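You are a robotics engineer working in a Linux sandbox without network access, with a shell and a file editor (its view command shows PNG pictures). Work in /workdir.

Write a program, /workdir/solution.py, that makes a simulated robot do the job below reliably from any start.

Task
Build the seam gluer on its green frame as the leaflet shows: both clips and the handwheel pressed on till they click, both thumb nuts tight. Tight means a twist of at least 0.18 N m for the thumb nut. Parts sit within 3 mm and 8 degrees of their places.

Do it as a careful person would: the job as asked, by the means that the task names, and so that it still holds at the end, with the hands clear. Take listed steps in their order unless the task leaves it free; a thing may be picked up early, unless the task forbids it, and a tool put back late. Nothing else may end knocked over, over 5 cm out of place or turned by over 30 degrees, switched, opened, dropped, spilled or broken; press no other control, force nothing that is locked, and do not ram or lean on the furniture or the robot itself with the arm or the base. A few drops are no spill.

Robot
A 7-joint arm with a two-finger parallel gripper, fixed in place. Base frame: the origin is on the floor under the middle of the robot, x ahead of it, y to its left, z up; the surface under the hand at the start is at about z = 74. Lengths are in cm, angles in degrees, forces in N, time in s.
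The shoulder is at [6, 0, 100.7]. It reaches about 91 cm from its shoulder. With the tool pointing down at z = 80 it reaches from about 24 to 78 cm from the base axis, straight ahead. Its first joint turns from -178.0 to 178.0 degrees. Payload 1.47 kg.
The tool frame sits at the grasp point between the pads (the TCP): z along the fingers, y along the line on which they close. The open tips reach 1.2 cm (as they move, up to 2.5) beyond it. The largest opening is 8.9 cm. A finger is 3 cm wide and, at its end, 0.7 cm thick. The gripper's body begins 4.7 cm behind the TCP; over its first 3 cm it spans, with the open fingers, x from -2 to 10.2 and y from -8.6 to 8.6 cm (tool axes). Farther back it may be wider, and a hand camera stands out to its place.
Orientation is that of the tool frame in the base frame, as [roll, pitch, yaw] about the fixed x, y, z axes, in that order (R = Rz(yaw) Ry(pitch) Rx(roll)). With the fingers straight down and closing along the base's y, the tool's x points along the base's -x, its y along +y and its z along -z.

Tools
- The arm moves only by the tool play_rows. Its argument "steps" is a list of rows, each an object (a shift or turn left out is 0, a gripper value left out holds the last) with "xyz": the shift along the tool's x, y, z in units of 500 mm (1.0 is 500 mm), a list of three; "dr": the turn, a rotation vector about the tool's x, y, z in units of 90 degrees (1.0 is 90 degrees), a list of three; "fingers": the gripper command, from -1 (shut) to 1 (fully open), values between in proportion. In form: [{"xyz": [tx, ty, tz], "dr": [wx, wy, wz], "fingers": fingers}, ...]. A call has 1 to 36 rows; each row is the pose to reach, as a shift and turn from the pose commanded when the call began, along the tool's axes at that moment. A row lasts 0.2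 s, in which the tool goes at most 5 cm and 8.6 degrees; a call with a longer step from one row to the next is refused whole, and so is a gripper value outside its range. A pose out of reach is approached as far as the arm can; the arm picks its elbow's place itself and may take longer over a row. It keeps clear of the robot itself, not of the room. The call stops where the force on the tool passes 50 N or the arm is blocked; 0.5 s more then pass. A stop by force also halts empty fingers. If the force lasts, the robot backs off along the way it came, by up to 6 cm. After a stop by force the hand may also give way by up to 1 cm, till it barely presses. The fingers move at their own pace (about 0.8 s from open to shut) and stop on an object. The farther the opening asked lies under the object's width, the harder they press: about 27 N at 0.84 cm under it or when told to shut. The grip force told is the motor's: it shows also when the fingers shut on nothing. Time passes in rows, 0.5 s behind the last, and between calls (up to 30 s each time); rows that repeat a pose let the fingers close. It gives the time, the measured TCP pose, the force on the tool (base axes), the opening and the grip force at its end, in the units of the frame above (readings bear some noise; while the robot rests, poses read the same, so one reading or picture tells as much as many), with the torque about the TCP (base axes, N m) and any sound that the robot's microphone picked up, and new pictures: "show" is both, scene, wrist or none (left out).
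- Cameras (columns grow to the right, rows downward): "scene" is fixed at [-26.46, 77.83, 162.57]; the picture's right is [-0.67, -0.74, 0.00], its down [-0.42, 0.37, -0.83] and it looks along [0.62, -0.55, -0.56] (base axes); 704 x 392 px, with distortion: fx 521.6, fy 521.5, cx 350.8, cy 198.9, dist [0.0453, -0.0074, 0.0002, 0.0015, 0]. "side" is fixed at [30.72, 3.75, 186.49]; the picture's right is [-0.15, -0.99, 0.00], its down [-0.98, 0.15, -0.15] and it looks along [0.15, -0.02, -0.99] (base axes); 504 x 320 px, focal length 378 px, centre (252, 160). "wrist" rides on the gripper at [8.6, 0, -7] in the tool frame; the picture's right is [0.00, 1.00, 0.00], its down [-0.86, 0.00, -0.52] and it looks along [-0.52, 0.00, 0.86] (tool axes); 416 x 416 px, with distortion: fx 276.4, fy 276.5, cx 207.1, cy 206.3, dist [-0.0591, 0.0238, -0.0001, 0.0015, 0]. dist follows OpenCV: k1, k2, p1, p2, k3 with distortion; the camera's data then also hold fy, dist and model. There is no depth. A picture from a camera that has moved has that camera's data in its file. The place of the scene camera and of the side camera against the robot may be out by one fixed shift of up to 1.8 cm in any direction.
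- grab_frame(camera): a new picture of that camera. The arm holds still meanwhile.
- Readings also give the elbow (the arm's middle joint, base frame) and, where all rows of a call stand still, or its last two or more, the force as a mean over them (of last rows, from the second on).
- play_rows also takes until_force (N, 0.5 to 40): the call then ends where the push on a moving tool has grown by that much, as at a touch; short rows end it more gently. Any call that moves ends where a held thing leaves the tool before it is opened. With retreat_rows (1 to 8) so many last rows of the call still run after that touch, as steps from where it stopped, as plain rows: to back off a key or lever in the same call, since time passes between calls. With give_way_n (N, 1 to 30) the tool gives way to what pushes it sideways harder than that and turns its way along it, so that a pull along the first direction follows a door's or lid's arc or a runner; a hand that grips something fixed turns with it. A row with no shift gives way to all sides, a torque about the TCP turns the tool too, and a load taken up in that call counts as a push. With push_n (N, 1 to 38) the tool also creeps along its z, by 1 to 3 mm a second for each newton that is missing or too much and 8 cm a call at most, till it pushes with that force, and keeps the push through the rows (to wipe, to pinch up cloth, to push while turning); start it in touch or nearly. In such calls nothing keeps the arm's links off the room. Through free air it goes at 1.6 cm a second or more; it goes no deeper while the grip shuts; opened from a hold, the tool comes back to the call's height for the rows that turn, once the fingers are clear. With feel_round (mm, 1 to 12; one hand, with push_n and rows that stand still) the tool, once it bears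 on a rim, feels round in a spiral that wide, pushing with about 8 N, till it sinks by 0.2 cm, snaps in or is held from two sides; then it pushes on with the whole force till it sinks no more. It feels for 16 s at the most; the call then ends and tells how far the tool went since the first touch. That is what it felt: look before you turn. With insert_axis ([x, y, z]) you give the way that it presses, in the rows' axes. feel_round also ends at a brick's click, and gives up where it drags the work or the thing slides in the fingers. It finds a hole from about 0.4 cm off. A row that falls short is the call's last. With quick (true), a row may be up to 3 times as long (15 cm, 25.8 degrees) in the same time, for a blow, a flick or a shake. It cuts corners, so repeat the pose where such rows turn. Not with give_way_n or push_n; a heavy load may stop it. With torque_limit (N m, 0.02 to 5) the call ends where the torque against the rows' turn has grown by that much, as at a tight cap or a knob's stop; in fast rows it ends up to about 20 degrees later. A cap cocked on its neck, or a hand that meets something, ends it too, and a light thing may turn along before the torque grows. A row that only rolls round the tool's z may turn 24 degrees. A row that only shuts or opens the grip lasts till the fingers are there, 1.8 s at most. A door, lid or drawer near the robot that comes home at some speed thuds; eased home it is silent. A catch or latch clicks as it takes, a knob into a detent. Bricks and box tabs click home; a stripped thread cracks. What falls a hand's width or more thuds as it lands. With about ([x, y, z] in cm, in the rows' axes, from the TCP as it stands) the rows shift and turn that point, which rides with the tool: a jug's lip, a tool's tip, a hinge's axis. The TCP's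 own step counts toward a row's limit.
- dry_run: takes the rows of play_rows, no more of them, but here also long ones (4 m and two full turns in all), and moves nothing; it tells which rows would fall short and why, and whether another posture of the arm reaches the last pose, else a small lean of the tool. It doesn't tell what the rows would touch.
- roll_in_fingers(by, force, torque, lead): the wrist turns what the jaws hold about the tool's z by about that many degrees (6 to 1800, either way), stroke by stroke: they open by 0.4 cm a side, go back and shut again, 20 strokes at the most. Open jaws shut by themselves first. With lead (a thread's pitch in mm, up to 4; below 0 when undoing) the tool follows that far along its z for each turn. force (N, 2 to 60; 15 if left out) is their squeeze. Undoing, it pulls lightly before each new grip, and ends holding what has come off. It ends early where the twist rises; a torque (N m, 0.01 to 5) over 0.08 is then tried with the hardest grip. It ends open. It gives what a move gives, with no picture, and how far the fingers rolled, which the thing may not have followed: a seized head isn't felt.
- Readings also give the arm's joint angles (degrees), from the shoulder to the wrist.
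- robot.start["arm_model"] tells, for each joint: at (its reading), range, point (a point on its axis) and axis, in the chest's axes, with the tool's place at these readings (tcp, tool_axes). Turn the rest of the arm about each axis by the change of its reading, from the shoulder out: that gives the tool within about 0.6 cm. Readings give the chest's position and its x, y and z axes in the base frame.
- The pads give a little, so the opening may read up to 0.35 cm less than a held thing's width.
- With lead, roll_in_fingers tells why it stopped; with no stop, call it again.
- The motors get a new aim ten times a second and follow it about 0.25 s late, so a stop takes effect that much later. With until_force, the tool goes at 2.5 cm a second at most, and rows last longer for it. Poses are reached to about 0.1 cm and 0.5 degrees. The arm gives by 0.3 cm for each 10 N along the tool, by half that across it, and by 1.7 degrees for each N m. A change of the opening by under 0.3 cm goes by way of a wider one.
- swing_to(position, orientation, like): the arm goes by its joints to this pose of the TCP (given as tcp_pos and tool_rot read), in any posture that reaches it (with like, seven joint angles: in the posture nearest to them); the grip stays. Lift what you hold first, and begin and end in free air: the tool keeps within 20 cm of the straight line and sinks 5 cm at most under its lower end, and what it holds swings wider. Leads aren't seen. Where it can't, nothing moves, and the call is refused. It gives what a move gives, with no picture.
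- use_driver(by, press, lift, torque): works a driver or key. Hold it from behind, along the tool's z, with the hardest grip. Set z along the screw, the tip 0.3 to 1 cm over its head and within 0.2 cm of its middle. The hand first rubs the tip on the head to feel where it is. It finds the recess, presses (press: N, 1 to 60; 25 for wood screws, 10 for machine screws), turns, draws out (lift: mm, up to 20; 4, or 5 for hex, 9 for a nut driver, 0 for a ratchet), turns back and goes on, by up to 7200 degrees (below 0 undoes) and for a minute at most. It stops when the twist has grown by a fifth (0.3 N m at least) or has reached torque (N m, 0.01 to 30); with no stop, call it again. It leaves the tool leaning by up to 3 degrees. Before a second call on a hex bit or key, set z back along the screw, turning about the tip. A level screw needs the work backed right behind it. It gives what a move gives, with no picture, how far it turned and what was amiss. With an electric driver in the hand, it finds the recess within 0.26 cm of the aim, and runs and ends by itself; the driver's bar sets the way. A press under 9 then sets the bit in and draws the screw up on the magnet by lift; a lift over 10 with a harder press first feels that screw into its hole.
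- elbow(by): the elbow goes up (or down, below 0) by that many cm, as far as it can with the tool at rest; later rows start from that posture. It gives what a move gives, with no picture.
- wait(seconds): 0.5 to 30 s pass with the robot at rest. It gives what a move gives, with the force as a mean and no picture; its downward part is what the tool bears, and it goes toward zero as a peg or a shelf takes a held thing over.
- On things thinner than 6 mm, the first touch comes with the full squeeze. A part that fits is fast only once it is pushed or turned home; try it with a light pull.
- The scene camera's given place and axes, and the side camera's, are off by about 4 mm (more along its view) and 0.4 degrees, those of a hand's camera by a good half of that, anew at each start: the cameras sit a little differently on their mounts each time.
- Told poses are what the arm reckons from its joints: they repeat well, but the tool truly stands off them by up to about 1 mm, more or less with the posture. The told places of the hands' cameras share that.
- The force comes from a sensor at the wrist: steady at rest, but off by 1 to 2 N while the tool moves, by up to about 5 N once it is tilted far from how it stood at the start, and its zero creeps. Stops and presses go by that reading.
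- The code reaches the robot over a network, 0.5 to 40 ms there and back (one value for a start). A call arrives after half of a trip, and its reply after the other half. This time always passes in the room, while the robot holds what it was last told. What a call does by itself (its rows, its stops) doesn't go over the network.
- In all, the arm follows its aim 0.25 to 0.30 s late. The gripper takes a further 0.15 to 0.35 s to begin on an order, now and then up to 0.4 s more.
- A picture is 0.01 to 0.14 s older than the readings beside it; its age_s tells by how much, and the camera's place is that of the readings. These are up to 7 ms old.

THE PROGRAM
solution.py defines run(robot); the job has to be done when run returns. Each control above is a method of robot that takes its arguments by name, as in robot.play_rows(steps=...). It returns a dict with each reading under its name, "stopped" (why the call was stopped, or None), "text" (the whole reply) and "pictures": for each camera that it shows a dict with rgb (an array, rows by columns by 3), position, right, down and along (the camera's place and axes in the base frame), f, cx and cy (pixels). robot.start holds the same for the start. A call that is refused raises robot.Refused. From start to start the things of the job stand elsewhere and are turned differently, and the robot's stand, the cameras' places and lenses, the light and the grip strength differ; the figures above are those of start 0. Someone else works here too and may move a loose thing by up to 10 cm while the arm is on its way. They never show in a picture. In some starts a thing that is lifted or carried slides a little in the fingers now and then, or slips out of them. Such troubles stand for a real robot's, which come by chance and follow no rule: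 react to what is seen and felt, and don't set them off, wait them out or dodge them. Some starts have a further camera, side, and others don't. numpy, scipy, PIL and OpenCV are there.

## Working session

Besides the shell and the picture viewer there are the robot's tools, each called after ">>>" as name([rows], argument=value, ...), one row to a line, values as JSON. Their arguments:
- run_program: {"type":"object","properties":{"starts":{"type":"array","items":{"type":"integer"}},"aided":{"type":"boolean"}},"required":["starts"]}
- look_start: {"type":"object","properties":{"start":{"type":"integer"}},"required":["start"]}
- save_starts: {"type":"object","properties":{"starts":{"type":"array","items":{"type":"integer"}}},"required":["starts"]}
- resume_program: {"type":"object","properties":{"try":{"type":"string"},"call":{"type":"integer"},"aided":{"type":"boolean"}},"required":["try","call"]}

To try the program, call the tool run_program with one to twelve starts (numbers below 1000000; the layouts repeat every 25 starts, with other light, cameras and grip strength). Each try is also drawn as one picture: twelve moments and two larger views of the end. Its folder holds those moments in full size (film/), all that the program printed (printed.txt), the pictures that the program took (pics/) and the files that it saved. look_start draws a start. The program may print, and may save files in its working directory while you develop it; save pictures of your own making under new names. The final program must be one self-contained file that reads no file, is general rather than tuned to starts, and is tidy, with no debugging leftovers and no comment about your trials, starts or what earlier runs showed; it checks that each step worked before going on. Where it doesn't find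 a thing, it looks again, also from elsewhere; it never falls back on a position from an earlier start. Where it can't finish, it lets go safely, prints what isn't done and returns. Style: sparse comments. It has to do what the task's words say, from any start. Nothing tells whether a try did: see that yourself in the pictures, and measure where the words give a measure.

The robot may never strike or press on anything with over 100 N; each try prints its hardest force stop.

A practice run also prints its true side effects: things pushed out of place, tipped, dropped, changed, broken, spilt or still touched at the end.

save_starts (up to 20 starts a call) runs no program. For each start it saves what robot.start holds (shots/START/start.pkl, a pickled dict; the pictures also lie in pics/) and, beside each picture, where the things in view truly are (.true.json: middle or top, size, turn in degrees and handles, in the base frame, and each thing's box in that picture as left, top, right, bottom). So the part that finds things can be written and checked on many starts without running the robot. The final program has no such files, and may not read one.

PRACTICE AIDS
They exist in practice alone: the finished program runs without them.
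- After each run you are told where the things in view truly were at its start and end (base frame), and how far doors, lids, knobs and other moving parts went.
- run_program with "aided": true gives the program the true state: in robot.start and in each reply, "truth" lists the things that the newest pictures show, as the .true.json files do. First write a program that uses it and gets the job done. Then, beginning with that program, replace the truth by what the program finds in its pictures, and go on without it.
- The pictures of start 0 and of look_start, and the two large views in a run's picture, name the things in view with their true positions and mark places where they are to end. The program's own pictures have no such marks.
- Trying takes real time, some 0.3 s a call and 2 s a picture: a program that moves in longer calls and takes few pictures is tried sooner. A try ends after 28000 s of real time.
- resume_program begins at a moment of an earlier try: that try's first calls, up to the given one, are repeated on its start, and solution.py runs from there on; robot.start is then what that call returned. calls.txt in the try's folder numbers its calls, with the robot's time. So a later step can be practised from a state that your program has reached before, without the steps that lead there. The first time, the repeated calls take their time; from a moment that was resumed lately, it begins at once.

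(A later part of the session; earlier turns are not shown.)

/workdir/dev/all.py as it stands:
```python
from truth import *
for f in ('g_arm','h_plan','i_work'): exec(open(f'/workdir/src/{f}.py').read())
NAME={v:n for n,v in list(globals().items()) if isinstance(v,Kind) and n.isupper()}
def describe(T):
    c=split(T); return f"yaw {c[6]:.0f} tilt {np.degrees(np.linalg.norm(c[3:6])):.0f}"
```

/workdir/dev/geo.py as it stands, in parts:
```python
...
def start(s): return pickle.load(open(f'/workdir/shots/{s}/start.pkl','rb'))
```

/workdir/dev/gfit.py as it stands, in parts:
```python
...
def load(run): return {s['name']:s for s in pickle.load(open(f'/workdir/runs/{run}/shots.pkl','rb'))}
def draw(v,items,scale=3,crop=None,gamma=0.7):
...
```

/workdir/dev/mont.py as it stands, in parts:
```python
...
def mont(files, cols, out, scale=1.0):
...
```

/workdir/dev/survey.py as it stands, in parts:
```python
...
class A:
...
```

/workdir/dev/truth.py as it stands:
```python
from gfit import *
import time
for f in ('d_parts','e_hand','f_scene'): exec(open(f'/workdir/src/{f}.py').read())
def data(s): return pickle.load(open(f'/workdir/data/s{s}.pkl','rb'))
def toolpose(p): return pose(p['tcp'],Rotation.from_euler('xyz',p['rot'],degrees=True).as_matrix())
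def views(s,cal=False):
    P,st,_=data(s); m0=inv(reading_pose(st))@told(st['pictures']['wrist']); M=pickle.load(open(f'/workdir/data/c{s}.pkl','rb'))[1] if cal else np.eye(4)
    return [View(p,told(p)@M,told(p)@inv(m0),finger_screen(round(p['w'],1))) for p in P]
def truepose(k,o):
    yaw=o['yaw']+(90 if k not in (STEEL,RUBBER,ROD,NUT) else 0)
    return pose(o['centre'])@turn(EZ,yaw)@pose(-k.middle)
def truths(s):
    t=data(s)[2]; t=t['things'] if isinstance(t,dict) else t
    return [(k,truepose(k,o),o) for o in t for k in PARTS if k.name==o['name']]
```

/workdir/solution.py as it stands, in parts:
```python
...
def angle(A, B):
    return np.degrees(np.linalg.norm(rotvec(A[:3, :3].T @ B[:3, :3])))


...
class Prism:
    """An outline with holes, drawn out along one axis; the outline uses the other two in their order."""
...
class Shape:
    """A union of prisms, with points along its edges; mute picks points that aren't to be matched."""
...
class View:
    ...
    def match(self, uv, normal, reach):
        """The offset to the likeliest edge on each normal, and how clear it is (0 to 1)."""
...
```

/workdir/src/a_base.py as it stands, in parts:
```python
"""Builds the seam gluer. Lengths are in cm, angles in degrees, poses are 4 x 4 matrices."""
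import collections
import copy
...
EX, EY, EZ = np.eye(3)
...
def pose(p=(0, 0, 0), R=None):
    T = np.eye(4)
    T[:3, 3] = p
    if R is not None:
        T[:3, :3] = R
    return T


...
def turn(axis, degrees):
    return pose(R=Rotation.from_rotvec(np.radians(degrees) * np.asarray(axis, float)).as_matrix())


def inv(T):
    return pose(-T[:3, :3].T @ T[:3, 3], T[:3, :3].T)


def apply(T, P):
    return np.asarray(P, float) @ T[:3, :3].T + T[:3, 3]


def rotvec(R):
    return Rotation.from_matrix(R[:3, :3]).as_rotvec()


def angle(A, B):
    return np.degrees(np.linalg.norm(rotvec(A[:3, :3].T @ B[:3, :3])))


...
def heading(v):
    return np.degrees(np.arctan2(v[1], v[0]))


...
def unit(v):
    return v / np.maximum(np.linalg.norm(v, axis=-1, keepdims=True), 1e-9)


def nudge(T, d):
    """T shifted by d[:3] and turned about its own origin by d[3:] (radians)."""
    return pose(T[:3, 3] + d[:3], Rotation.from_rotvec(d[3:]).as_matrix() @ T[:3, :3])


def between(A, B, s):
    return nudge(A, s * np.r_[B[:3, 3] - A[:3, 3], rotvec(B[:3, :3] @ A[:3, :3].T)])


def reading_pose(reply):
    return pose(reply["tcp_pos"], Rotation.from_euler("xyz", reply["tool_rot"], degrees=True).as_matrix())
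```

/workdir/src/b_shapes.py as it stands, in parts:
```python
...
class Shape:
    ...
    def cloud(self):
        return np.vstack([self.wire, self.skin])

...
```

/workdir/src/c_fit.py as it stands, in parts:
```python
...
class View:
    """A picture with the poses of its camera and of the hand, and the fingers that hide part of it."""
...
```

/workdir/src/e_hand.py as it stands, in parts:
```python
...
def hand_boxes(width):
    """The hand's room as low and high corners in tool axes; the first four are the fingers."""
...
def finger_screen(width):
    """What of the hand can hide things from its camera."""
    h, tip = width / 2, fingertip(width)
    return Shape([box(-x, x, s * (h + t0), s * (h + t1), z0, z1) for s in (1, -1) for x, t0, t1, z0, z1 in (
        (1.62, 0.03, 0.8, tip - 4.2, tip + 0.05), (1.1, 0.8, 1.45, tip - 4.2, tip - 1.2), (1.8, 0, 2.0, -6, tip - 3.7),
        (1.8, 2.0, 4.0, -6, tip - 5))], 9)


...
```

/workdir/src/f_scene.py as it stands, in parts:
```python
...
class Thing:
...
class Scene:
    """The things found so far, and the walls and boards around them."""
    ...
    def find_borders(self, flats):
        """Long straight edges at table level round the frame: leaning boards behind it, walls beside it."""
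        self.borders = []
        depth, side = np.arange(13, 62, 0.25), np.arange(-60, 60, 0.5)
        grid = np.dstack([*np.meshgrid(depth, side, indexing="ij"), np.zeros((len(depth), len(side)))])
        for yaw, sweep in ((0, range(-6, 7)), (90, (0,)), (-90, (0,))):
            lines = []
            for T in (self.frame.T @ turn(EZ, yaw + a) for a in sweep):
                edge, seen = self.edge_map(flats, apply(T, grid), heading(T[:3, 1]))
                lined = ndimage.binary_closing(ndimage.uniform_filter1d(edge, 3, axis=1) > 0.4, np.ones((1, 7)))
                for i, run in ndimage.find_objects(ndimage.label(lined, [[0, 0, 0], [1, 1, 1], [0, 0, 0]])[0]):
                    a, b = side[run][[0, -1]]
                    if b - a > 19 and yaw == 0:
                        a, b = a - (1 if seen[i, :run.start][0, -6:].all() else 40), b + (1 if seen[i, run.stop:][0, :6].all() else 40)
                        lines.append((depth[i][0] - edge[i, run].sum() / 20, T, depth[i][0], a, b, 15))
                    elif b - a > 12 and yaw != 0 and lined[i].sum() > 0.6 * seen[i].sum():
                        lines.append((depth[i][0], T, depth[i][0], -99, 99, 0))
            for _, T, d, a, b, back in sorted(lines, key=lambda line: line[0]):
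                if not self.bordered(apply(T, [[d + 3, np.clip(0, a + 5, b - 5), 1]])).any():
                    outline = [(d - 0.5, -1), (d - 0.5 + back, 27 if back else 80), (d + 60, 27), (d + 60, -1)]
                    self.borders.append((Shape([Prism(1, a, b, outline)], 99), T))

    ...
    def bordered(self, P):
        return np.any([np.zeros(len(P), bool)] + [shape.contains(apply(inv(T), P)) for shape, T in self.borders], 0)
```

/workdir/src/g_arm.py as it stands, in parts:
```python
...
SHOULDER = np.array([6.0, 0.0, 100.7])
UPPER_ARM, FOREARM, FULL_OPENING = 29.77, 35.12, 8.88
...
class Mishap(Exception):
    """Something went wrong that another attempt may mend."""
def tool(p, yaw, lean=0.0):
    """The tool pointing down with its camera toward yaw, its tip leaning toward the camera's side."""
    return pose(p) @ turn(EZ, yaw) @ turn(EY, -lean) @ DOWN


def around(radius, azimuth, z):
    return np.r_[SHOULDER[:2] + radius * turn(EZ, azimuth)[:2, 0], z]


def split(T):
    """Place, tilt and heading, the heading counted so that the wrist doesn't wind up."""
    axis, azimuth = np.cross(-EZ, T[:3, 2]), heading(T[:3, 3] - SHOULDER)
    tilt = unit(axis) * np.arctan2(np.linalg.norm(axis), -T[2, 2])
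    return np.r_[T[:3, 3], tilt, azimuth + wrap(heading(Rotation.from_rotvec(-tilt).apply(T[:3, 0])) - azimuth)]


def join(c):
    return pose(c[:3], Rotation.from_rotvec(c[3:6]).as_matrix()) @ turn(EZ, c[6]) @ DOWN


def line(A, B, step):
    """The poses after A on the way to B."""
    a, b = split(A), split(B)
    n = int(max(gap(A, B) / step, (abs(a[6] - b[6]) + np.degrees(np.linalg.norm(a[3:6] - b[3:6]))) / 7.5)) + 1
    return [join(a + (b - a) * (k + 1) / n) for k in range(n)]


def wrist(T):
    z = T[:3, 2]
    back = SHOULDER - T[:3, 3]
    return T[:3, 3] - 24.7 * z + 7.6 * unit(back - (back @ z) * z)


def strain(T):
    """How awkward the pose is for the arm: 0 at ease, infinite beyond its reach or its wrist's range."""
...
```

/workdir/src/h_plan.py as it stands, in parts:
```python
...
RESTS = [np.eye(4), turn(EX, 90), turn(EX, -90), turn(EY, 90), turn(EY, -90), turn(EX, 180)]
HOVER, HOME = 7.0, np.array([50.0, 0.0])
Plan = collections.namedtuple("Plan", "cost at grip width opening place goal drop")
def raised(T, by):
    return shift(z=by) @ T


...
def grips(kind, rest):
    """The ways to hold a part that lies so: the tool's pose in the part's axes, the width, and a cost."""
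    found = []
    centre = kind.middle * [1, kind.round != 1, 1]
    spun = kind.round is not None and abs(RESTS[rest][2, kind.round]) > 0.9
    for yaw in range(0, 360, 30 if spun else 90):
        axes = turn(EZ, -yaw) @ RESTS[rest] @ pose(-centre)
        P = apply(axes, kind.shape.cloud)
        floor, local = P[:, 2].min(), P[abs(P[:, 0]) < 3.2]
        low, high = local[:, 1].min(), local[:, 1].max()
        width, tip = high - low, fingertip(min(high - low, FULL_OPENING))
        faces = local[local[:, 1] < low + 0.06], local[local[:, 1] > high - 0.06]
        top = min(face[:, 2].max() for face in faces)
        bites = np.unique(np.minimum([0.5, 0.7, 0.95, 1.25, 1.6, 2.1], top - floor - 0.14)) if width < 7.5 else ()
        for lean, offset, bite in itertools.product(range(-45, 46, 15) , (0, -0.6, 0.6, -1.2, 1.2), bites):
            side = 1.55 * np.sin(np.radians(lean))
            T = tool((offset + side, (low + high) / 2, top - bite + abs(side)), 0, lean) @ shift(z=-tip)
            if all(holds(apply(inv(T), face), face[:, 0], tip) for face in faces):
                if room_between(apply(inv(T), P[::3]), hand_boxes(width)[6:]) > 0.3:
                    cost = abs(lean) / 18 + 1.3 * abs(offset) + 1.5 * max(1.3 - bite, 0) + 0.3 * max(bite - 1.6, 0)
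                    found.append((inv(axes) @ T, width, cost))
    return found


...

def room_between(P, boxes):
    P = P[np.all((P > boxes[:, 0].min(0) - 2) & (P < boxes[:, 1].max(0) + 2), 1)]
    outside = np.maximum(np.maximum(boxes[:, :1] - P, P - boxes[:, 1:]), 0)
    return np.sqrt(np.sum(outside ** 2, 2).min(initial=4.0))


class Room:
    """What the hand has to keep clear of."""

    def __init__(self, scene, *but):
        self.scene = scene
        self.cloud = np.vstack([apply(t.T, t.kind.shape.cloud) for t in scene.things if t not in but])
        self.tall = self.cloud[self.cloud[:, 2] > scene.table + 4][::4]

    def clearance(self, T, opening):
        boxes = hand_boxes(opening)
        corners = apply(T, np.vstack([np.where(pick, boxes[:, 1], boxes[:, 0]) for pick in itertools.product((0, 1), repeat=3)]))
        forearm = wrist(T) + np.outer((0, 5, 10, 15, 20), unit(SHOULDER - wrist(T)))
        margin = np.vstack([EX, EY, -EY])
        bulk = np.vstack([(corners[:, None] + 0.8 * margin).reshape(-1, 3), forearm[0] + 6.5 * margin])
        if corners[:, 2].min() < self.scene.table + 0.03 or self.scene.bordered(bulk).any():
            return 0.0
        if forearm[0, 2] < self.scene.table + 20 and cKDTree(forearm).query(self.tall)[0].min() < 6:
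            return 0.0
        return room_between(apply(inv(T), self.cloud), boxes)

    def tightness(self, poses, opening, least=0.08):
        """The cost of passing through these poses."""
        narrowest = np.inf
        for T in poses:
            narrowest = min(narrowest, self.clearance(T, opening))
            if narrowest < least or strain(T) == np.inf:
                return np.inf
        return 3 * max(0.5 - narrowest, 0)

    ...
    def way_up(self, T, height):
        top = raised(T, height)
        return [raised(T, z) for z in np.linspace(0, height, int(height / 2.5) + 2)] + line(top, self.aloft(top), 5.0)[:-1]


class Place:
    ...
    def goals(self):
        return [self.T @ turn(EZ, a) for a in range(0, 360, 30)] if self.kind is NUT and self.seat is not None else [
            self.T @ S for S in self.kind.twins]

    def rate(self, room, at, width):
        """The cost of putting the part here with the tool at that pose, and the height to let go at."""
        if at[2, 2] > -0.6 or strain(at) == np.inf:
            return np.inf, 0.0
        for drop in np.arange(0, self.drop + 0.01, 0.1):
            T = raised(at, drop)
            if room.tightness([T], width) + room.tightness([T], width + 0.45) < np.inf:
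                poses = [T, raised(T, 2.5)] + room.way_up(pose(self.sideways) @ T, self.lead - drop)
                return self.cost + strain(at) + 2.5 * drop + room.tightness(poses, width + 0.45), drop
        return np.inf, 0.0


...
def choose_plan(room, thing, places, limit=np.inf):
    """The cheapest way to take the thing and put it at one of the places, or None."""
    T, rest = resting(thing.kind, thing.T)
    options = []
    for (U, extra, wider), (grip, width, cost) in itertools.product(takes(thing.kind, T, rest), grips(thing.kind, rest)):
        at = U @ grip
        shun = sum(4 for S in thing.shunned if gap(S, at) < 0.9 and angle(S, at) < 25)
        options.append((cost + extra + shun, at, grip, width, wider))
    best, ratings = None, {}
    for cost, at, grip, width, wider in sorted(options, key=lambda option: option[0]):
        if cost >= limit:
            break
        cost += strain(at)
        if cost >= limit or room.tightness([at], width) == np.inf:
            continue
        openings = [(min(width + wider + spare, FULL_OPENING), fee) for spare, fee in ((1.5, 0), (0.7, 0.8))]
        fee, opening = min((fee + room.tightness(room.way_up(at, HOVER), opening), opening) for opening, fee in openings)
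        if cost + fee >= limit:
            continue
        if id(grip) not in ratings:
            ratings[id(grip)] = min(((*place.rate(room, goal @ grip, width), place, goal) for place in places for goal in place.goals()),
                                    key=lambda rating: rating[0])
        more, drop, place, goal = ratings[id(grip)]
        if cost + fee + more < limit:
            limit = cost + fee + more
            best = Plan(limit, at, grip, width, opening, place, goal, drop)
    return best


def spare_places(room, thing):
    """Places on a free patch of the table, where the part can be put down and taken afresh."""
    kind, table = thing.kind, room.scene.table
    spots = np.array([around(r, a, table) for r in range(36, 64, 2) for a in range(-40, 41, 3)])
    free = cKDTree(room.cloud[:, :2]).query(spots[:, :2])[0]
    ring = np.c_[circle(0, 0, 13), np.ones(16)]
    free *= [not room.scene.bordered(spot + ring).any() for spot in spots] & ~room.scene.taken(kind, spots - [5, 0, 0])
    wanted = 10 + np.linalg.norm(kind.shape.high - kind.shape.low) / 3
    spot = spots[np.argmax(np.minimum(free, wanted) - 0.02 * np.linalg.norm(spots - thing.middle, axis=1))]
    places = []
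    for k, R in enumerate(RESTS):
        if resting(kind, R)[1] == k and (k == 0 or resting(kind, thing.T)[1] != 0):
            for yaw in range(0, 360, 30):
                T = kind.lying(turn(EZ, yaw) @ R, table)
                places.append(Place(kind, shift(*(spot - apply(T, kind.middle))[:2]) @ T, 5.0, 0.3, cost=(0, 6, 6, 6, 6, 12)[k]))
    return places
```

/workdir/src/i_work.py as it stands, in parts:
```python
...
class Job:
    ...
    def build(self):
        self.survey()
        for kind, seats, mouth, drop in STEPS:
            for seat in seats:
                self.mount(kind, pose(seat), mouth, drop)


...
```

```bash
cd /workdir; python - <<'E'
s=open('src/a_base.py').read()
s=s.replace("""    return pose(R=Rotation.from_rotvec(np.radians(degrees) * np.asarray(axis, float)).as_matrix())""","""    return pose(R=cv2.Rodrigues(np.radians(degrees) * np.asarray(axis, float))[0])""")
s=s.replace("Rotation.from_rotvec(d[3:]).as_matrix() @ T[:3, :3]","cv2.Rodrigues(np.asarray(d[3:], float))[0] @ T[:3, :3]")
s=s.replace("    return np.degrees(np.linalg.norm(rotvec(A[:3, :3].T @ B[:3, :3])))","    return np.degrees(2 * np.arcsin(min(np.linalg.norm(A[:3, :3] - B[:3, :3]) / 8 ** 0.5, 1)))")
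a=s.index("def between("); b=s.index("def reading_pose")
s=s[:a]+s[b:]
open('src/a_base.py','w').write(s)
s=open('src/g_arm.py').read()
s=s.replace("axis, azimuth = np.cross(-EZ, T[:3, 2]), heading","axis, azimuth = np.array([T[1, 2], -T[0, 2], 0]), heading")
s=s.replace("Rotation.from_rotvec(-tilt).apply(T[:3, 0])","cv2.Rodrigues(-tilt)[0] @ T[:3, 0]")
s=s.replace("Rotation.from_rotvec(c[3:6]).as_matrix()","cv2.Rodrigues(c[3:6])[0]")
open('src/g_arm.py','w').write(s)
E
cd dev; cat > p2.py <<'E'
from all import *
for r in (70,75,79,82,84,86):
    for lean in (15,30,37,45):
        T=tool(around(r,14,77),14,lean); top=raised(T,7); 
        c=split(top); c[2:6]=93.5,0,0,0; c[:3]=around(min(r,68),14,93.5)
        def info(T):
            out = wrist(T) - SHOULDER; length=np.linalg.norm(out)
            if length>64.8: return 'far'
            bend = np.degrees(np.arccos((FOREARM ** 2 + length ** 2 - UPPER_ARM ** 2) / (2 * FOREARM * length)))
            forearm = turn(EZ, heading(out)) @ turn(EY, bend + 12.7 - np.degrees(np.arcsin(out[2] / length)))
            along, aside, up = T[:3, 2] @ forearm[:3, :3]; return f"{length:.0f}/{np.degrees(np.arctan2(-up,along)):.0f}"
        print(r,lean,info(T),info(top),[info(P) for P in line(top,join(c),5)])
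E
python p2.py
```

```text
70 15 56/33 57/41 ['58/53', '60/66', '63/80']
70 30 51/6 51/14 ['53/26', '55/39', '57/52', '60/65', '63/80']
70 37 50/-6 49/2 ['51/16', '53/31', '56/46', '59/62', '63/80']
70 45 49/-19 47/-12 ['48/0', '50/13', '52/25', '54/38', '57/51', '60/65', '63/80']
75 15 61/43 61/50 ['62/59', '62/69', '63/80']
75 30 56/14 56/21 ['57/32', '58/43', '59/55', '61/67', '63/80']
75 37 55/2 54/8 ['55/21', '56/35', '58/49', '60/64', '63/80']
75 45 53/-12 52/-6 ['53/5', '54/17', '55/29', '56/41', '58/53', '61/66', '63/80']
79 15 far far ['64/68', '63/73', '63/80']
79 30 60/22 60/28 ['60/37', '60/47', '61/58', '62/69', '63/80']
79 37 59/9 58/15 ['58/26', '59/39', '60/52', '61/66', '63/80']
79 45 57/-5 56/0 ['56/10', '56/21', '57/32', '58/43', '60/55', '61/67', '63/80']
82 15 far far ['far', 'far', '64/78', '63/80']
82 30 63/30 63/36 ['62/43', '62/51', '62/61', '62/70', '63/80']
82 37 62/16 61/21 ['60/31', '60/42', '61/54', '62/67', '63/80']
82 45 60/1 59/6 ['59/15', '58/25', '59/35', '59/46', '60/57', '62/68', '63/80']
84 15 far far ['far', 'far', '64/81', '63/80']
84 30 far far ['64/49', '63/55', '63/63', '63/71', '63/80']
84 37 64/22 63/26 ['62/35', '62/45', '62/56', '62/68', '63/80']
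84 45 62/6 61/11 ['60/18', '60/27', '60/37', '60/47', '61/58', '62/69', '63/80']
86 15 far far ['far', 'far', 'far', '65/82', '63/80']
86 30 far far ['far', '64/61', '64/66', '63/73', '63/80']
86 37 far far ['64/40', '63/48', '63/58', '63/69', '63/80']
86 45 64/14 63/17 ['62/23', '61/30', '61/39', '61/49', '62/59', '62/70', '63/80']
```

```bash
cd /workdir; python - <<'E'
s=open('src/h_plan.py').read()
s=s.replace("itertools.product(range(-45, 46, 15) , (0,","itertools.product(LEANS, (0,")
s=s.replace("HOVER, HOME =","LEANS = (0, 12, -12, 22, -22, 30, -30, 38, -38, 45, -45)\nHOVER, HOME =")
s=s.replace("""        self.cloud = np.vstack([apply(t.T, t.kind.shape.cloud) for t in scene.things if t not in but])
        self.tall = self.cloud[self.cloud[:, 2] > scene.table + 4][::4]
""","""        self.clouds = [apply(t.T, t.kind.shape.cloud) for t in scene.things if t not in but]
        self.bounds = np.array([(P.min(0) - 2, P.max(0) + 2) for P in self.clouds])
        self.cloud = np.vstack(self.clouds)
        self.tall = cKDTree(self.cloud[self.cloud[:, 2] > scene.table + 3][::4])
""")
a=s.index("    def clearance("); b=s.index("    def tightness(")
s=s[:a]+'''    def clearance(self, T, opening):
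        boxes = hand_boxes(opening)
        corners = apply(T, np.where(np.array(list(itertools.product((0, 1), repeat=3)))[:, None], boxes[:, 1], boxes[:, 0]))
        forearm = wrist(T) + np.outer((0, 5, 10, 15, 20), unit(SHOULDER - wrist(T)))
        outer = np.vstack([*corners, *(corners[:4] + corners[4:]) / 2, forearm[0] + 6 * np.array([EX, EY, -EY])])
        if outer[:, 2].min() < self.scene.table + 0.03 or self.scene.bordered(outer).any():
            return 0.0
        if self.tall.query(forearm, distance_upper_bound=6)[0].min() < 6:
            return 0.0
        low, high = corners.min(0), corners.max(0)
        close = np.all((low[:, None] < self.bounds[:, 1]) & (high[:, None] > self.bounds[:, 0]), 2)
        room = 2.0
        for P, which in zip(self.clouds, close.T):
            if which.any():
                room = min(room, room_between(apply(inv(T), P[P[:, 2] > low[which, 2].min() - 2]), boxes[which]))
        return room

'''+s[b:]
a=s.index("def room_between("); b=s.index("class Room")
s=s[:a]+'''def room_between(P, boxes):
    """The least distance from points to boxes, up to 2."""
    room = 2.0
    for low, high in boxes:
        Q = P[(P[:, 2] > low[2] - room) & (P[:, 2] < high[2] + room)]
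        outside = np.maximum(np.maximum(low - Q, Q - high), 0)
        room = np.sqrt(np.einsum("ij,ij->i", outside, outside).min(initial=room ** 2))
    return room


'''+s[b:]
s=s.replace("""        for drop in np.arange(0, self.drop + 0.01, 0.1):
            T = raised(at, drop)
            if room.tightness([T], width) + room.tightness([T], width + 0.45) < np.inf:
                poses = [T, raised(T, 2.5)] + room.way_up(pose(self.sideways) @ T, self.lead - drop)
                return self.cost + strain(at) + 2.5 * drop + room.tightness(poses, width + 0.45), drop
        return np.inf, 0.0
""","""        drops = np.arange(0, self.drop + 0.01, 0.1)
        k = bisect.bisect(drops, 0, key=lambda d: all(room.clearance(raised(at, d), w) > 0.08 for w in (width + 0.45, width)))
        if k == len(drops):
            return np.inf, 0.0
        T = raised(at, drops[k])
        poses = [T, raised(T, 2.5)] + room.way_up(pose(self.sideways) @ T, self.lead - drops[k])
        return self.cost + strain(at) + 2.5 * drops[k] + room.tightness(poses, width + 0.45), drops[k]
""")
s=s.replace("""        if at[2, 2] > -0.6 or strain(at) == np.inf:
            return np.inf, 0.0
""","""        askew = self.kind is NUT and self.seat is not None and np.linalg.norm(apply(inv(at), [self.T[:3, 3], self.T[:3, 3] + EZ])[:, :2]) > 0.4
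        if at[2, 2] > -0.6 or askew or strain(at) == np.inf:
            return np.inf, 0.0
""")
s=s.replace("""    best, ratings = None, {}
    for cost, at, grip, width, wider in sorted(options, key=lambda option: option[0]):
        if cost >= limit:
            break
        cost += strain(at)
        if cost >= limit or room.tightness([at], width) == np.inf:
            continue
        openings = [(min(width + wider + spare, FULL_OPENING), fee) for spare, fee in ((1.5, 0), (0.7, 0.8))]
        fee, opening = min((fee + room.tightness(room.way_up(at, HOVER), opening), opening) for opening, fee in openings)
        if cost + fee >= limit:
            continue
        if id(grip) not in ratings:
            ratings[id(grip)] = min(((*place.rate(room, goal @ grip, width), place, goal) for place in places for goal in place.goals()),
                                    key=lambda rating: rating[0])
        more, drop, place, goal = ratings[id(grip)]
        if cost + fee + more < limit:
            limit = cost + fee + more
            best = Plan(limit, at, grip, width, opening, place, goal, drop)
    return best
""","""    best, ratings, patience = None, {}, 150
    for cost, at, grip, width, wider in sorted(options, key=lambda option: option[0]):
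        if cost >= limit or patience == 0:
            break
        cost += strain(at)
        if cost >= limit or room.clearance(at, width) < 0.08:
            continue
        patience -= best is not None
        if id(grip) not in ratings:
            ratings[id(grip)] = min(((*place.rate(room, goal @ grip, width), place, goal) for place in places for goal in place.goals()),
                                    key=lambda rating: rating[0])
        more, drop, place, goal = ratings[id(grip)]
        for spare, fee in ((1.5, 0), (0.7, 0.8)):
            opening = min(width + wider + spare, FULL_OPENING)
            if cost + more + fee < limit:
                total = cost + more + fee + room.tightness(room.way_up(at, HOVER), opening)
                if total < limit:
                    limit, best = total, Plan(total, at, grip, width, opening, place, goal, drop)
    return best
""")
s=s.replace("for yaw in range(0, 360, 30):\n                T = kind.lying","for yaw in range(0, 360, 45):\n                T = kind.lying")
open('src/h_plan.py','w').write(s)
s=open('src/f_scene.py').read()
s=s.replace("a - (1 if seen","a - (0.8 if seen").replace("b + (1 if seen","b + (0.8 if seen")
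s=s.replace("[(d - 0.5, -1), (d - 0.5 + back, 27 if back else 80), (d + 60, 27), (d + 60, -1)]","[(d - 1, -1), (d - 1 + back, 27 if back else 80), (d + 60, 27), (d + 60, -1)]")
open('src/f_scene.py','w').write(s)
E
sed -i 's/^import collections/import bisect\nimport collections/' src/a_base.py
cd dev; export OMP_NUM_THREADS=1; timeout 570 python p1.py 0 1 2 3 4 5 > o1 2>&1 & timeout 570 python p1.py 6 7 9 10 11 > o2 2>&1; wait; cat o1 o2
```

```text
0 16s PAN 1, LOW 3, LOW 10> 3, STE 1, ROD 5, TAL 1, TAL 0, RUB 0, BLO 1, BLO NONE@[88. 20. 75.], CLI 2, CLI 0, WHE 4, PLA 3, FEE 8, GUI 1, GUI 1, NUT 1, NUT 2
1 15s PAN 1, LOW 3, LOW 3, STE 1, ROD 5, TAL 0, TAL 0, RUB 0, BLO 1, BLO 1, CLI 0, CLI 1, WHE 4, PLA 2, FEE 8, GUI 1, GUI 1, NUT 3, NUT 2> 0
2 12s PAN 1, LOW 3, LOW 3, STE 1, ROD 5, TAL 0, TAL 4, RUB 0, BLO 1, BLO 1, CLI 1, CLI 1, WHE 4, PLA 2, FEE 8, GUI 1, GUI 4, NUT 0, NUT 1
3 25s PAN 1, LOW 3, LOW 3, STE 1, ROD 5, TAL 0, TAL 0, RUB 0, BLO 1, BLO 4, CLI 0, CLI 0, WHE 4, PLA 3, FEE 8, GUI 0> 1, GUI 1, NUT 0, NUT 1
4 12s PAN 1, LOW 3, LOW 3, STE 1, ROD 5, TAL 0, TAL 0, RUB 0, BLO 1, BLO 1, CLI 1, CLI 5, WHE 3, PLA 3, FEE 8, GUI 1, GUI 6> 1, NUT 0, NUT 3
5 12s PAN 2, LOW 3, LOW 5, STE 1, ROD 5, TAL 0, TAL 0, RUB 0, BLO 1, BLO 1, CLI 1, CLI 1, WHE 5, PLA 6, FEE 8, GUI 1, GUI 1, NUT 0, NUT 1
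6 11s PAN 1, LOW 3, LOW 3, STE 1, ROD 5, TAL 0, TAL 0, RUB 0, BLO 1, BLO 6, CLI 0, CLI 4, WHE 5, PLA 2, FEE NONE@[40. 38. 74.], GUI 1, GUI 6> 1, NUT 0, NUT 2
7 13s PAN 1, LOW 3, LOW 3, STE 1, ROD 5, TAL 0, TAL 3> 0, RUB 0, BLO 1, BLO 1, CLI 2, CLI 4, WHE 2> 1, PLA 2, FEE 8, GUI 4, GUI 1, NUT 0, NUT 0
9 11s PAN 1, LOW 3, LOW 3, STE 1, ROD 5, TAL 0, TAL 0, RUB 0, BLO 4, BLO 1, CLI 1, CLI 9, WHE 3, PLA 2, FEE 8, GUI 1, GUI 1, NUT 2, NUT 3
10 12s PAN 1, LOW 3, LOW 3, STE 1, ROD 5, TAL 0, TAL 0, RUB 0, BLO 1, BLO 1, CLI 2, CLI 1, WHE 3, PLA NONE@[71. 47. 74.], FEE 8, GUI 1, GUI 1, NUT 0, NUT 6> 0
11 13s PAN 1, LOW 3, LOW 3, STE 1, ROD 5, TAL 0, TAL 0, RUB 0, BLO 1, BLO 1, CLI 0, CLI 5, WHE 4, PLA 7, FEE 8, GUI 1, GUI 2, NUT 0, NUT 1
```

```bash
cd /workdir; ls runs/009_start0/pics | head -8; cat > dev/hooks.py <<'E'


# ================= development hooks
import pickle, traceback, os, time, re
np.set_printoptions(precision=2, suppress=True, linewidth=200)
NAME = {v: n for n, v in list(globals().items()) if isinstance(v, Kind) and n.isupper()}
STATE = dict(calls=0, looks=[], job=None)
def log(*a):
    with open('log.txt', 'a') as f: print(*a, file=f)
def rel(T):
    j = STATE['job']
    F = j.scene.frame.T if j.scene.frame else np.eye(4)
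    U = inv(F) @ T
    return f"{U[:3, 3]} r{np.degrees(rotvec(U)).round(1)}"
def hand(T):
    j = STATE['job']; F = j.scene.frame.T if j.scene.frame else np.eye(4); c = split(T)
    return f"{(inv(F) @ T)[:3, 3]} yaw {c[6]:.1f} tilt {np.degrees(c[3:5]).round(1)}"
def wrap_(cls, name, after=None, before=None):
    f = getattr(cls, name)
    def g(self, *a, **k):
        if before: before(self, *a, **k)
        r = f(self, *a, **k)
        if after: after(self, r, *a, **k)
        return r
    setattr(cls, name, g)
def _call(self, r, name, **k):
    STATE['calls'] += 1; R = self.reply
    opts = {a: b for a, b in k.items() if a != 'steps'}
    extra = ' | '.join(l for l in R['text'].split('\n') if not re.match(r'\s*(time_s|tcp_pos|tool_rot|contact_force|ft_torque|gripper_width|grip_force|joint angles|elbow|chest)', l))
    log(f"   #{STATE['calls']} t{R['time_s']:.0f} {name[:4]} {len(k.get('steps', ()))} {opts or ''} -> {hand(self.pose)} F{np.array(R['contact_force']).round(1)} w{R['gripper_width']:.2f} q{np.round(R['joint angles']).astype(int)[[2,4,5,6]]} {extra[:400]}")
wrap_(Arm, 'call', _call)
def _look(self, v):
    STATE['calls'] += 1; v.number = STATE['calls']
    STATE['looks'].append((v.number, v.camera, v.hand, self.width)); log(f"   #{v.number} look")
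    pickle.dump(STATE['looks'], open('looks.pkl', 'wb'))
wrap_(Arm, 'look', _look)
def things(j): return [(NAME[t.kind], t.T, t.loose, t.score, t.regrips) for t in j.scene.things]
def _mount(self, kind, seat, *a, **k):
    log(f"== MOUNT {NAME[kind]} {seat[:3, 3]} after call {STATE['calls']}")
    pickle.dump(dict(things=things(self), borders=[(s.prisms[0].lo, s.prisms[0].hi, s.prisms[0].rings[0], T) for s, T in self.scene.borders],
                     table=self.scene.table, mount=self.arm.mount, correction=self.arm.correction), open(f"state{STATE['calls']}.pkl", 'wb'))
wrap_(Job, 'mount', before=_mount)
wrap_(Job, 'survey', lambda self, r: log('SURVEY frame', self.scene.frame.T[:3, 3], 'corr', self.arm.correction[:3, 3], [(round(heading(T[:3, 0])), s.low[:2], round(float(s.high[1]), 1)) for s, T in self.scene.borders], '\n' + '\n'.join(f"     {NAME[t.kind]} {t.middle} {t.score:.2f}" for t in self.scene.things)))
wrap_(Job, 'plan', lambda self, p, thing, place: log(f"  plan {NAME[thing.kind]} at {thing.middle} cost {p.cost:.1f} pick {hand(p.at)} w{p.width:.2f} G{p.grip[:3, 3]} put {hand(p.goal @ p.grip)} drop {p.drop:.1f}", 'direct' if p.place is place else 'STAGE'))
wrap_(Scene, 'confirm', lambda self, t, thing, views: log('  confirm', 'LOST' if t is None else f"{t.score:.2f} moved {t.middle - thing.middle} {angle(t.T, thing.T):.1f}"))
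def _held(self, view): STATE['g'] = self.grip
wrap_(Job, 'see_held', lambda self, r, view: log(f"  held share {r[1]:.2f} slid {(inv(self.grip) @ STATE['g'])[:3, 3] * 0 + apply(inv(self.grip), self.held.kind.middle) - apply(inv(STATE['g']), self.held.kind.middle)} turned {np.degrees(rotvec(inv(self.grip) @ STATE['g'])).round(1)} part {rel(r[0])}"), _held)
wrap_(Job, 'aim', lambda self, at, plan: log(f"  aim -> tool {hand(at)} part {rel(at @ inv(self.grip))}"))
wrap_(Job, 'inspect', lambda self, r, thing, *a: log(f"  inspect {r if not isinstance(r, tuple) else (rel(r[0]), round(float(r[1]), 2))}"))
wrap_(Job, 'look_for', before=lambda self, kind, *a, **k: log('  LOOK FOR', NAME[kind]))
_Mishap = Mishap.__init__
def _mi(self, *a): log('  MISHAP', *a); _Mishap(self, *a)
Mishap.__init__ = _mi
_init = Job.__init__
def _ji(self, robot): _init(self, robot); STATE['job'] = self
Job.__init__ = _ji
_run = run
def run(robot):
    if RESUME:
        S = pickle.loads(RESUME[1]); STATE['calls'] = RESUME[0]
        def survey(self):
            self.arm.mount, self.arm.correction, self.scene.table = S['mount'], S['correction'], S['table']
            self.scene.borders = [(Shape([Prism(1, a, b, ring)], 99), T) for a, b, ring, T in S['borders']]
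            for n, T, loose, score, regrips in S['things']:
                t = Thing(globals()[n], T, score); t.loose, t.regrips = loose, regrips; self.scene.things.append(t)
            self.scene.frame = self.scene.things[0]
        Job.survey = survey
        robot.start.setdefault('pictures', {})
        if 'wrist' not in robot.start['pictures']: robot.start['pictures']['wrist'] = robot.grab_frame(camera='wrist')['pictures']['wrist']; STATE['calls'] += 1
        done = {}
        for n, T, loose, *_ in S['things']: done[n] = done.get(n, 0) + (not loose)
        m = Job.mount
        def mount(self, kind, *a, **k):
            if done.get(NAME[kind], 0) > 0: done[NAME[kind]] -= 1; return
            return m(self, kind, *a, **k)
        Job.mount = mount
    if STOP:
        m2 = Job.mount
        def mount2(self, kind, *a, **k):
            if NAME[kind] == STOP: _mount(self, kind, *a); raise SystemExit
            return m2(self, kind, *a, **k)
        Job.mount = mount2
    t0 = time.time()
    try: _run(robot)
    except SystemExit: pass
    except Exception: log(traceback.format_exc()); print(traceback.format_exc()[-600:])
    log(f'END real {time.time() - t0:.0f}s')
E
cat > dev/build.py <<'E'
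import sys,glob,pickle
# build.py final | dev [stop=KIND] [resume=run:call] [extra=file]
src=''.join(open(f).read() for f in sorted(glob.glob('/workdir/src/*.py')))
o=dict(a.split('=') for a in sys.argv[2:])
if sys.argv[1]=='dev':
    R=None
    if 'resume' in o:
        r,c=o['resume'].split(':'); R=(int(c),open(glob.glob(f'/workdir/runs/{r}*/state{c}.pkl')[0],'rb').read())
    src+=f"\nRESUME = {R!r}\nSTOP = {o.get('stop')!r}\n"+(open(o['extra']).read() if 'extra' in o else '')+open('/workdir/dev/hooks.py').read()
open('/workdir/solution.py','w').write(src); compile(src,'s','exec')
E
python dev/build.py dev
```

```text
000_scene.json
000_scene.png
000_side.json
000_side.png
000_wrist.json
000_wrist.png
004_wrist.json
004_wrist.png
```

>>> run_program(starts=[2])

```text
start 2: the program ran to its end; ended at 99 s after 49 calls; force stops 0; side effects: gl pan is still touched; picture: runs/010_start2/film.png
truly, at the start (base frame, cm): low bronze bearing middle [43.1, 17.3, 74.9], turned -103.0 degrees; low bronze bearing middle [34.8, 21.0, 74.9], turned 139.0 degrees; tall white bearing middle [48.7, 25.2, 75.9], turned -63.0 degrees; tall white bearing middle [70.9, 49.3, 75.9], turned 91.0 degrees; black pressure block middle [36.5, -3.0, 75.0], turned -51.0 degrees; black pressure block middle [39.8, 27.4, 75.0], turned -131.0 degrees; steel paste roller middle [49.4, -26.3, 77.5], turned 0.0 degrees; red rubber roller middle [56.9, -25.2, 77.5], turned 0.0 degrees; brass metering rod middle [63.4, -24.1, 77.4], turned 0.0 degrees; paste pan middle [61.7, 18.1, 75.8], turned -177.0 degrees; feed table middle [51.5, 39.3, 75.7], turned -84.0 degrees; yellow delivery plate middle [63.7, 39.0, 75.8], turned -90.0 degrees; blue side guide middle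 [75.3, 35.8, 74.6], turned 148.0 degrees; blue side guide middle [70.8, 26.1, 74.6], turned 96.0 degrees; orange clip middle [72.8, -0.8, 74.7], turned 15.0 degrees; thumb nut middle [67.7, 1.5, 74.7], turned 85.0 degrees
truly, at the end (base frame, cm): low bronze bearing middle [43.1, 17.3, 74.9], turned -103.0 degrees; low bronze bearing middle [34.8, 21.0, 74.9], turned 139.0 degrees; tall white bearing middle [48.7, 25.2, 75.9], turned -63.0 degrees; tall white bearing middle [70.9, 49.3, 75.9], turned 91.0 degrees; black pressure block middle [36.5, -3.0, 75.0], turned -51.0 degrees; black pressure block middle [39.8, 27.4, 75.0], turned -131.0 degrees; steel paste roller middle [49.4, -26.3, 77.5], turned 0.0 degrees; red rubber roller middle [56.9, -25.2, 77.5], turned 0.0 degrees; brass metering rod middle [63.4, -24.1, 77.4], turned 0.0 degrees; paste pan middle [56.9, -1.5, 77.4], turned -90.0 degrees; feed table middle [51.5, 39.3, 75.7], turned -84.0 degrees; yellow delivery plate middle [63.7, 39.0, 75.8], turned -90.0 degrees; blue side guide middle [75.3, 35.8, 74.6], turned 148.0 degrees; blue side guide middle [70.8, 26.1, 74.6], turned 96.0 degrees; orange clip middle [72.8, -0.8, 74.7], turned 15.0 degrees; thumb nut middle [67.7, 1.5, 74.7], turned 85.0 degrees
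ile "solution.py", line 1339, in run
    Job(robot).build()
    ~~~~~~~~~~~~~~~~^^
  File "solution.py", line 1335, in build
    self.mount(kind, pose(seat), mouth, drop)
    ~~~~~~~~~~^^^^^^^^^^^^^^^^^^^^^^^^^^^^^^^
  File "solution.py", line 1364, in g
    r = f(self, *a, **k)
  File "solution.py", line 1318, in mount
    self.put(plan)
    ~~~~~~~~^^^^^^
  File "solution.py", line 1280, in put
    self.lower(at, drop)
    ~~~~~~~~~~^^^^^^^^^^
  File "solution.py", line 1293, in lower
    raise Mishap(f"the {self.held.kind.name} met something")
<run_path>.Mishap: the paste pan met something
```

```bash
cd /workdir; sed -n '/SURVEY/,$p' runs/010_start2/log.txt | cut -c1-420 | grep -v "^  File\|^    [a-zA-Z~]"; sed -n 2,3p runs/010_start2/log.txt | cut -c1-500; ls runs/010_start2/pics | tail -4
```

```text
SURVEY frame [56.99 -1.67 73.95] corr [-0.06 -0.03 -0.06] [(0, array([ 20.25, -21.8 ]), 21.8), (-90, array([ 45.25, -99.  ]), 99.0)] 
     FRAME [56.19 -1.67 80.2 ] 1.00
     RUBBER [ 56.94 -25.18  77.42] 0.58
     PAN [61.67 18.2  75.76] 0.75
     PLATE [63.67 39.11 75.9 ] 0.86
     FEED [51.48 39.4  75.77] 0.85
     CLIP [72.88 -0.75 74.68] 0.82
     CLIP [43.59 -9.08 74.67] 0.77
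     GUIDE [75.31 35.87 74.6 ] 0.84
     GUIDE [70.79 26.22 74.6 ] 0.79
     LOW [34.89 20.97 74.94] 0.73
     LOW [43.07 17.3  74.9 ] 0.69
     NUT [67.74  1.53 74.76] 0.75
     NUT [ 74.45 -17.86  74.81] 0.73
     REST [57.51 41.41 74.69] 0.72
     TALL [70.97 49.46 75.98] 0.69
     TALL [48.71 25.24 75.88] 0.65
     BLOCK [36.45 -2.94 74.97] 0.68
     BLOCK [39.83 27.46 74.99] 0.68
     WHEEL [ 71.2  -36.18  76.42] 0.66
     ROD [ 63.5  -24.11  77.28] 0.54
     STEEL [ 49.42 -26.29  77.42] 0.54
     RACK [ 56.8  -25.18  75.49] 0.30
     CRADLE [ 71.2  -36.07  74.55] 1.00
== MOUNT PAN [0.   0.   0.93] after call 33
  plan PAN at [61.67 18.2  75.76] cost 0.7 pick [ 4.58 19.86  4.76] yaw 3.4 tilt [  0.5 -12. ] w5.80 G[-0.   -0.12  4.76] put [ 0.   -0.12  5.69] yaw 90.1 tilt [12.  0.] drop 0.0 direct
   #34 t73 play 14  -> [ 4.57 19.89 11.69] yaw 3.2 tilt [  0.5 -11.6] F[ 0.4  0.1 -0.1] w7.29 q[ 5 -9 36 22] joints allow a turn about the tool's z of: [190.0, -230.0]
   #35 look
  confirm 0.69 moved [-0.   -0.18 -0.14] 0.6
  plan PAN at [61.67 18.02 75.61] cost 0.7 pick [ 4.56 19.66  4.62] yaw 3.1 tilt [  0.9 -12.4] w5.80 G[-0.   -0.12  4.76] put [ 0.   -0.12  5.69] yaw 90.1 tilt [12.  0.] drop 0.0 direct
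   #36 t74 play 1  -> [ 4.52 19.65 11.66] yaw 3.4 tilt [  0.7 -12.6] F[-0.5  0.6 -0.1] w7.29 q[ 5 -9 35 22] joints allow a turn about the tool's z of: [200.0, -230.0]
   #37 t77 play 13 {'until_force': 6} -> [ 4.57 19.71  5.64] yaw 2.9 tilt [  0.8 -12.2] F[-0.1  0.1  0. ] w7.29 q[  4 -10  27  24] joints allow a turn about the tool's z of: [200.0, -230.0]
   #38 t78 play 1  -> [ 4.55 19.61  5.67] yaw 3.2 tilt [  1.1 -12.8] F[-0.2  0.2 -0.4] w7.29 q[  4 -10  26  24] joints allow a turn about the tool's z of: [200.0, -230.0]
   #39 t79 play 1  -> [ 4.51 19.7   5.47] yaw 3.2 tilt [  0.9 -12.2] F[ 0.5  0.5 -0.4] w7.29 q[  4 -10  27  24] joints allow a turn about the tool's z of: [200.0, -230.0]
   #40 t80 play 1  -> [ 4.64 19.65  5.72] yaw 3.2 tilt [  0.9 -12.3] F[-0.1  0.2  0.1] w7.29 q[  4 -10  27  24] joints allow a turn about the tool's z of: [200.0, -230.0]
   #41 t82 play 6 {'until_force': 5} -> [ 4.48 19.65  4.61] yaw 2.7 tilt [  0.5 -12.7] F[0.2 0.5 0.2] w7.29 q[  3 -11  26  25] joints allow a turn about the tool's z of: [200.0, -230.0]
   #42 t83 play 2  -> [ 4.51 19.7   4.59] yaw 2.7 tilt [  0.5 -12.7] F[0.2 0.2 0. ] w5.81 q[  3 -11  26  25] mean force: [0.08, 0.23, 0.06] | joints allow a turn about the tool's z of: [200.0, -230.0]
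   #43 t85 play 6  -> [ 4.46 19.67 11.61] yaw 2.7 tilt [  0.5 -12.6] F[ 0.1  0.3 -1.3] w5.81 q[ 4 -9 35 23] joints allow a turn about the tool's z of: [200.0, -230.0]
   #44 t89 play 18  -> [ 0.14 -0.21 13.02] yaw 89.8 tilt [12.5 -0.4] F[ 0.2  0.3 -0.6] w5.81 q[   9   13   52 -104] joints allow a turn about the tool's z of: [290.0, -70.0]
   #45 look
  held share 0.51 slid [-0.17 -0.04 -0.13] turned [-0.3  0.1  0.1] part [ 0.14 -0.16  8.38] r[ 0.4 -0.4 -0. ]
  aim -> tool [-0.04  0.07  5.5 ] yaw 89.7 tilt [12.3 -0.1] part [-0.05  0.04  0.86] r[ 0.1  0.  -0. ]
   #46 t90 play 1  -> [-0.07  0.11 13.01] yaw 89.7 tilt [12.2  0.2] F[ 0.   0.5 -1. ] w5.81 q[   9   12   52 -104] joints allow a turn about the tool's z of: [290.0, -120.0]
   #47 t91 play 1  -> [-0.08  0.08 12.97] yaw 89.8 tilt [12.5 -0.3] F[ 0.   0.2 -0.8] w5.81 q[   9   13   51 -104] joints allow a turn about the tool's z of: [290.0, -70.0]
   #48 t92 play 1  -> [ 0.02  0.07 12.94] yaw 89.8 tilt [12.  -0.2] F[ 0.   0.3 -0.9] w5.81 q[   9   12   51 -104] joints allow a turn about the tool's z of: [290.0, -120.0]
   #49 t99 play 31 {'until_force': 7} -> [-0.05  0.01  6.23] yaw 89.7 tilt [12.6  0.1] F[ 0.1  0.4 -0.3] w5.81 q[   9   13   43 -106] joints allow a turn about the tool's z of: [310.0, -120.0] | stopped in row 31: the force on the tool changed by as much as was asked; the commanded pose now lies on the row's line, as far along as the tool got
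  MISHAP the paste pan met something
Traceback (most recent call last):
<run_path>.Mishap: the paste pan met something

END real 179s
   #2 t6 play 10  -> [ 34.89 -34.49 102.13] yaw -50.2 tilt [ 0.1 -0.1] F[ 0.2 -0.5  0.1] w8.88 q[-26  -3  72   2] joints allow a turn about the tool's z of: [170.0, -180.0]
   #3 look
042_wrist.json
042_wrist.png
054_wrist.json
054_wrist.png
```

```bash
cd /workdir/dev; cat > rv.py <<'E'
from all import *
import glob,json
def rundir(r): return glob.glob(f'/workdir/runs/{r}*')[0]
def looks(r):
    d=rundir(r); L=pickle.load(open(d+'/looks.pkl','rb')); fs=sorted(glob.glob(d+'/pics/*_wrist.json'),key=lambda f:int(f.split('/')[-1].split('_')[0]))[-len(L):]; out={}
    for (n,cam,hand,w),f in zip(L,fs):
        p=json.load(open(f)); p['rgb']=cv2.imread(f[:-5]+'.png')[:,:,::-1]; out[n]=(p,cam,hand,w)
    return out
def view(L,n): p,cam,hand,w=L[n]; return View(p,cam,hand,finger_screen(round(w,1)))
def state(r,c=None):
    fs=sorted(glob.glob(rundir(r)+'/state*.pkl'),key=lambda f:int(f.split('state')[-1][:-4])); f=fs[-1] if c is None else [f for f in fs if int(f.split('state')[-1][:-4])<=c][-1]
    D=pickle.load(open(f,'rb')); S=Scene(D['table']); S.borders=[(Shape([Prism(1,a,b,ring)],99),T) for a,b,ring,T in D['borders']]
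    for n,T,loose,score,rg in D['things']:
        t=Thing(globals()[n],T,score); t.loose=loose; S.things.append(t)
    S.frame=S.things[0]; return S
def rp(S,p,r=(0,0,0)): return S.frame.T@nudge(pose(p),np.r_[0,0,0,np.radians(r)])
E
cat > q.py <<'E'
from rv import *
L=looks('010'); S=state('010'); v=view(L,45); print(L[45][0].keys())
T=rp(S,(0.14,-0.16,8.38),(.4,-.4,0))
mont([draw(v,[],2),draw(v,[(PAN.shape,T),(FRAME.shape,S.frame.T)],2)],2,'../out/m.png')
E
python q.py; ls ../runs/010_start2/film
```

```text
dict_keys(['position', 'right', 'down', 'along', 'f', 'cx', 'cy', 'fy', 'dist', 'model', 'age_s', 'rgb'])
00_0s.png
01_6s.png
02_11s.png
03_16s.png
04_21s.png
05_29s.png
06_73s.png
07_79s.png
08_85s.png
09_90s.png
10_99s.png
11_99s.png
```

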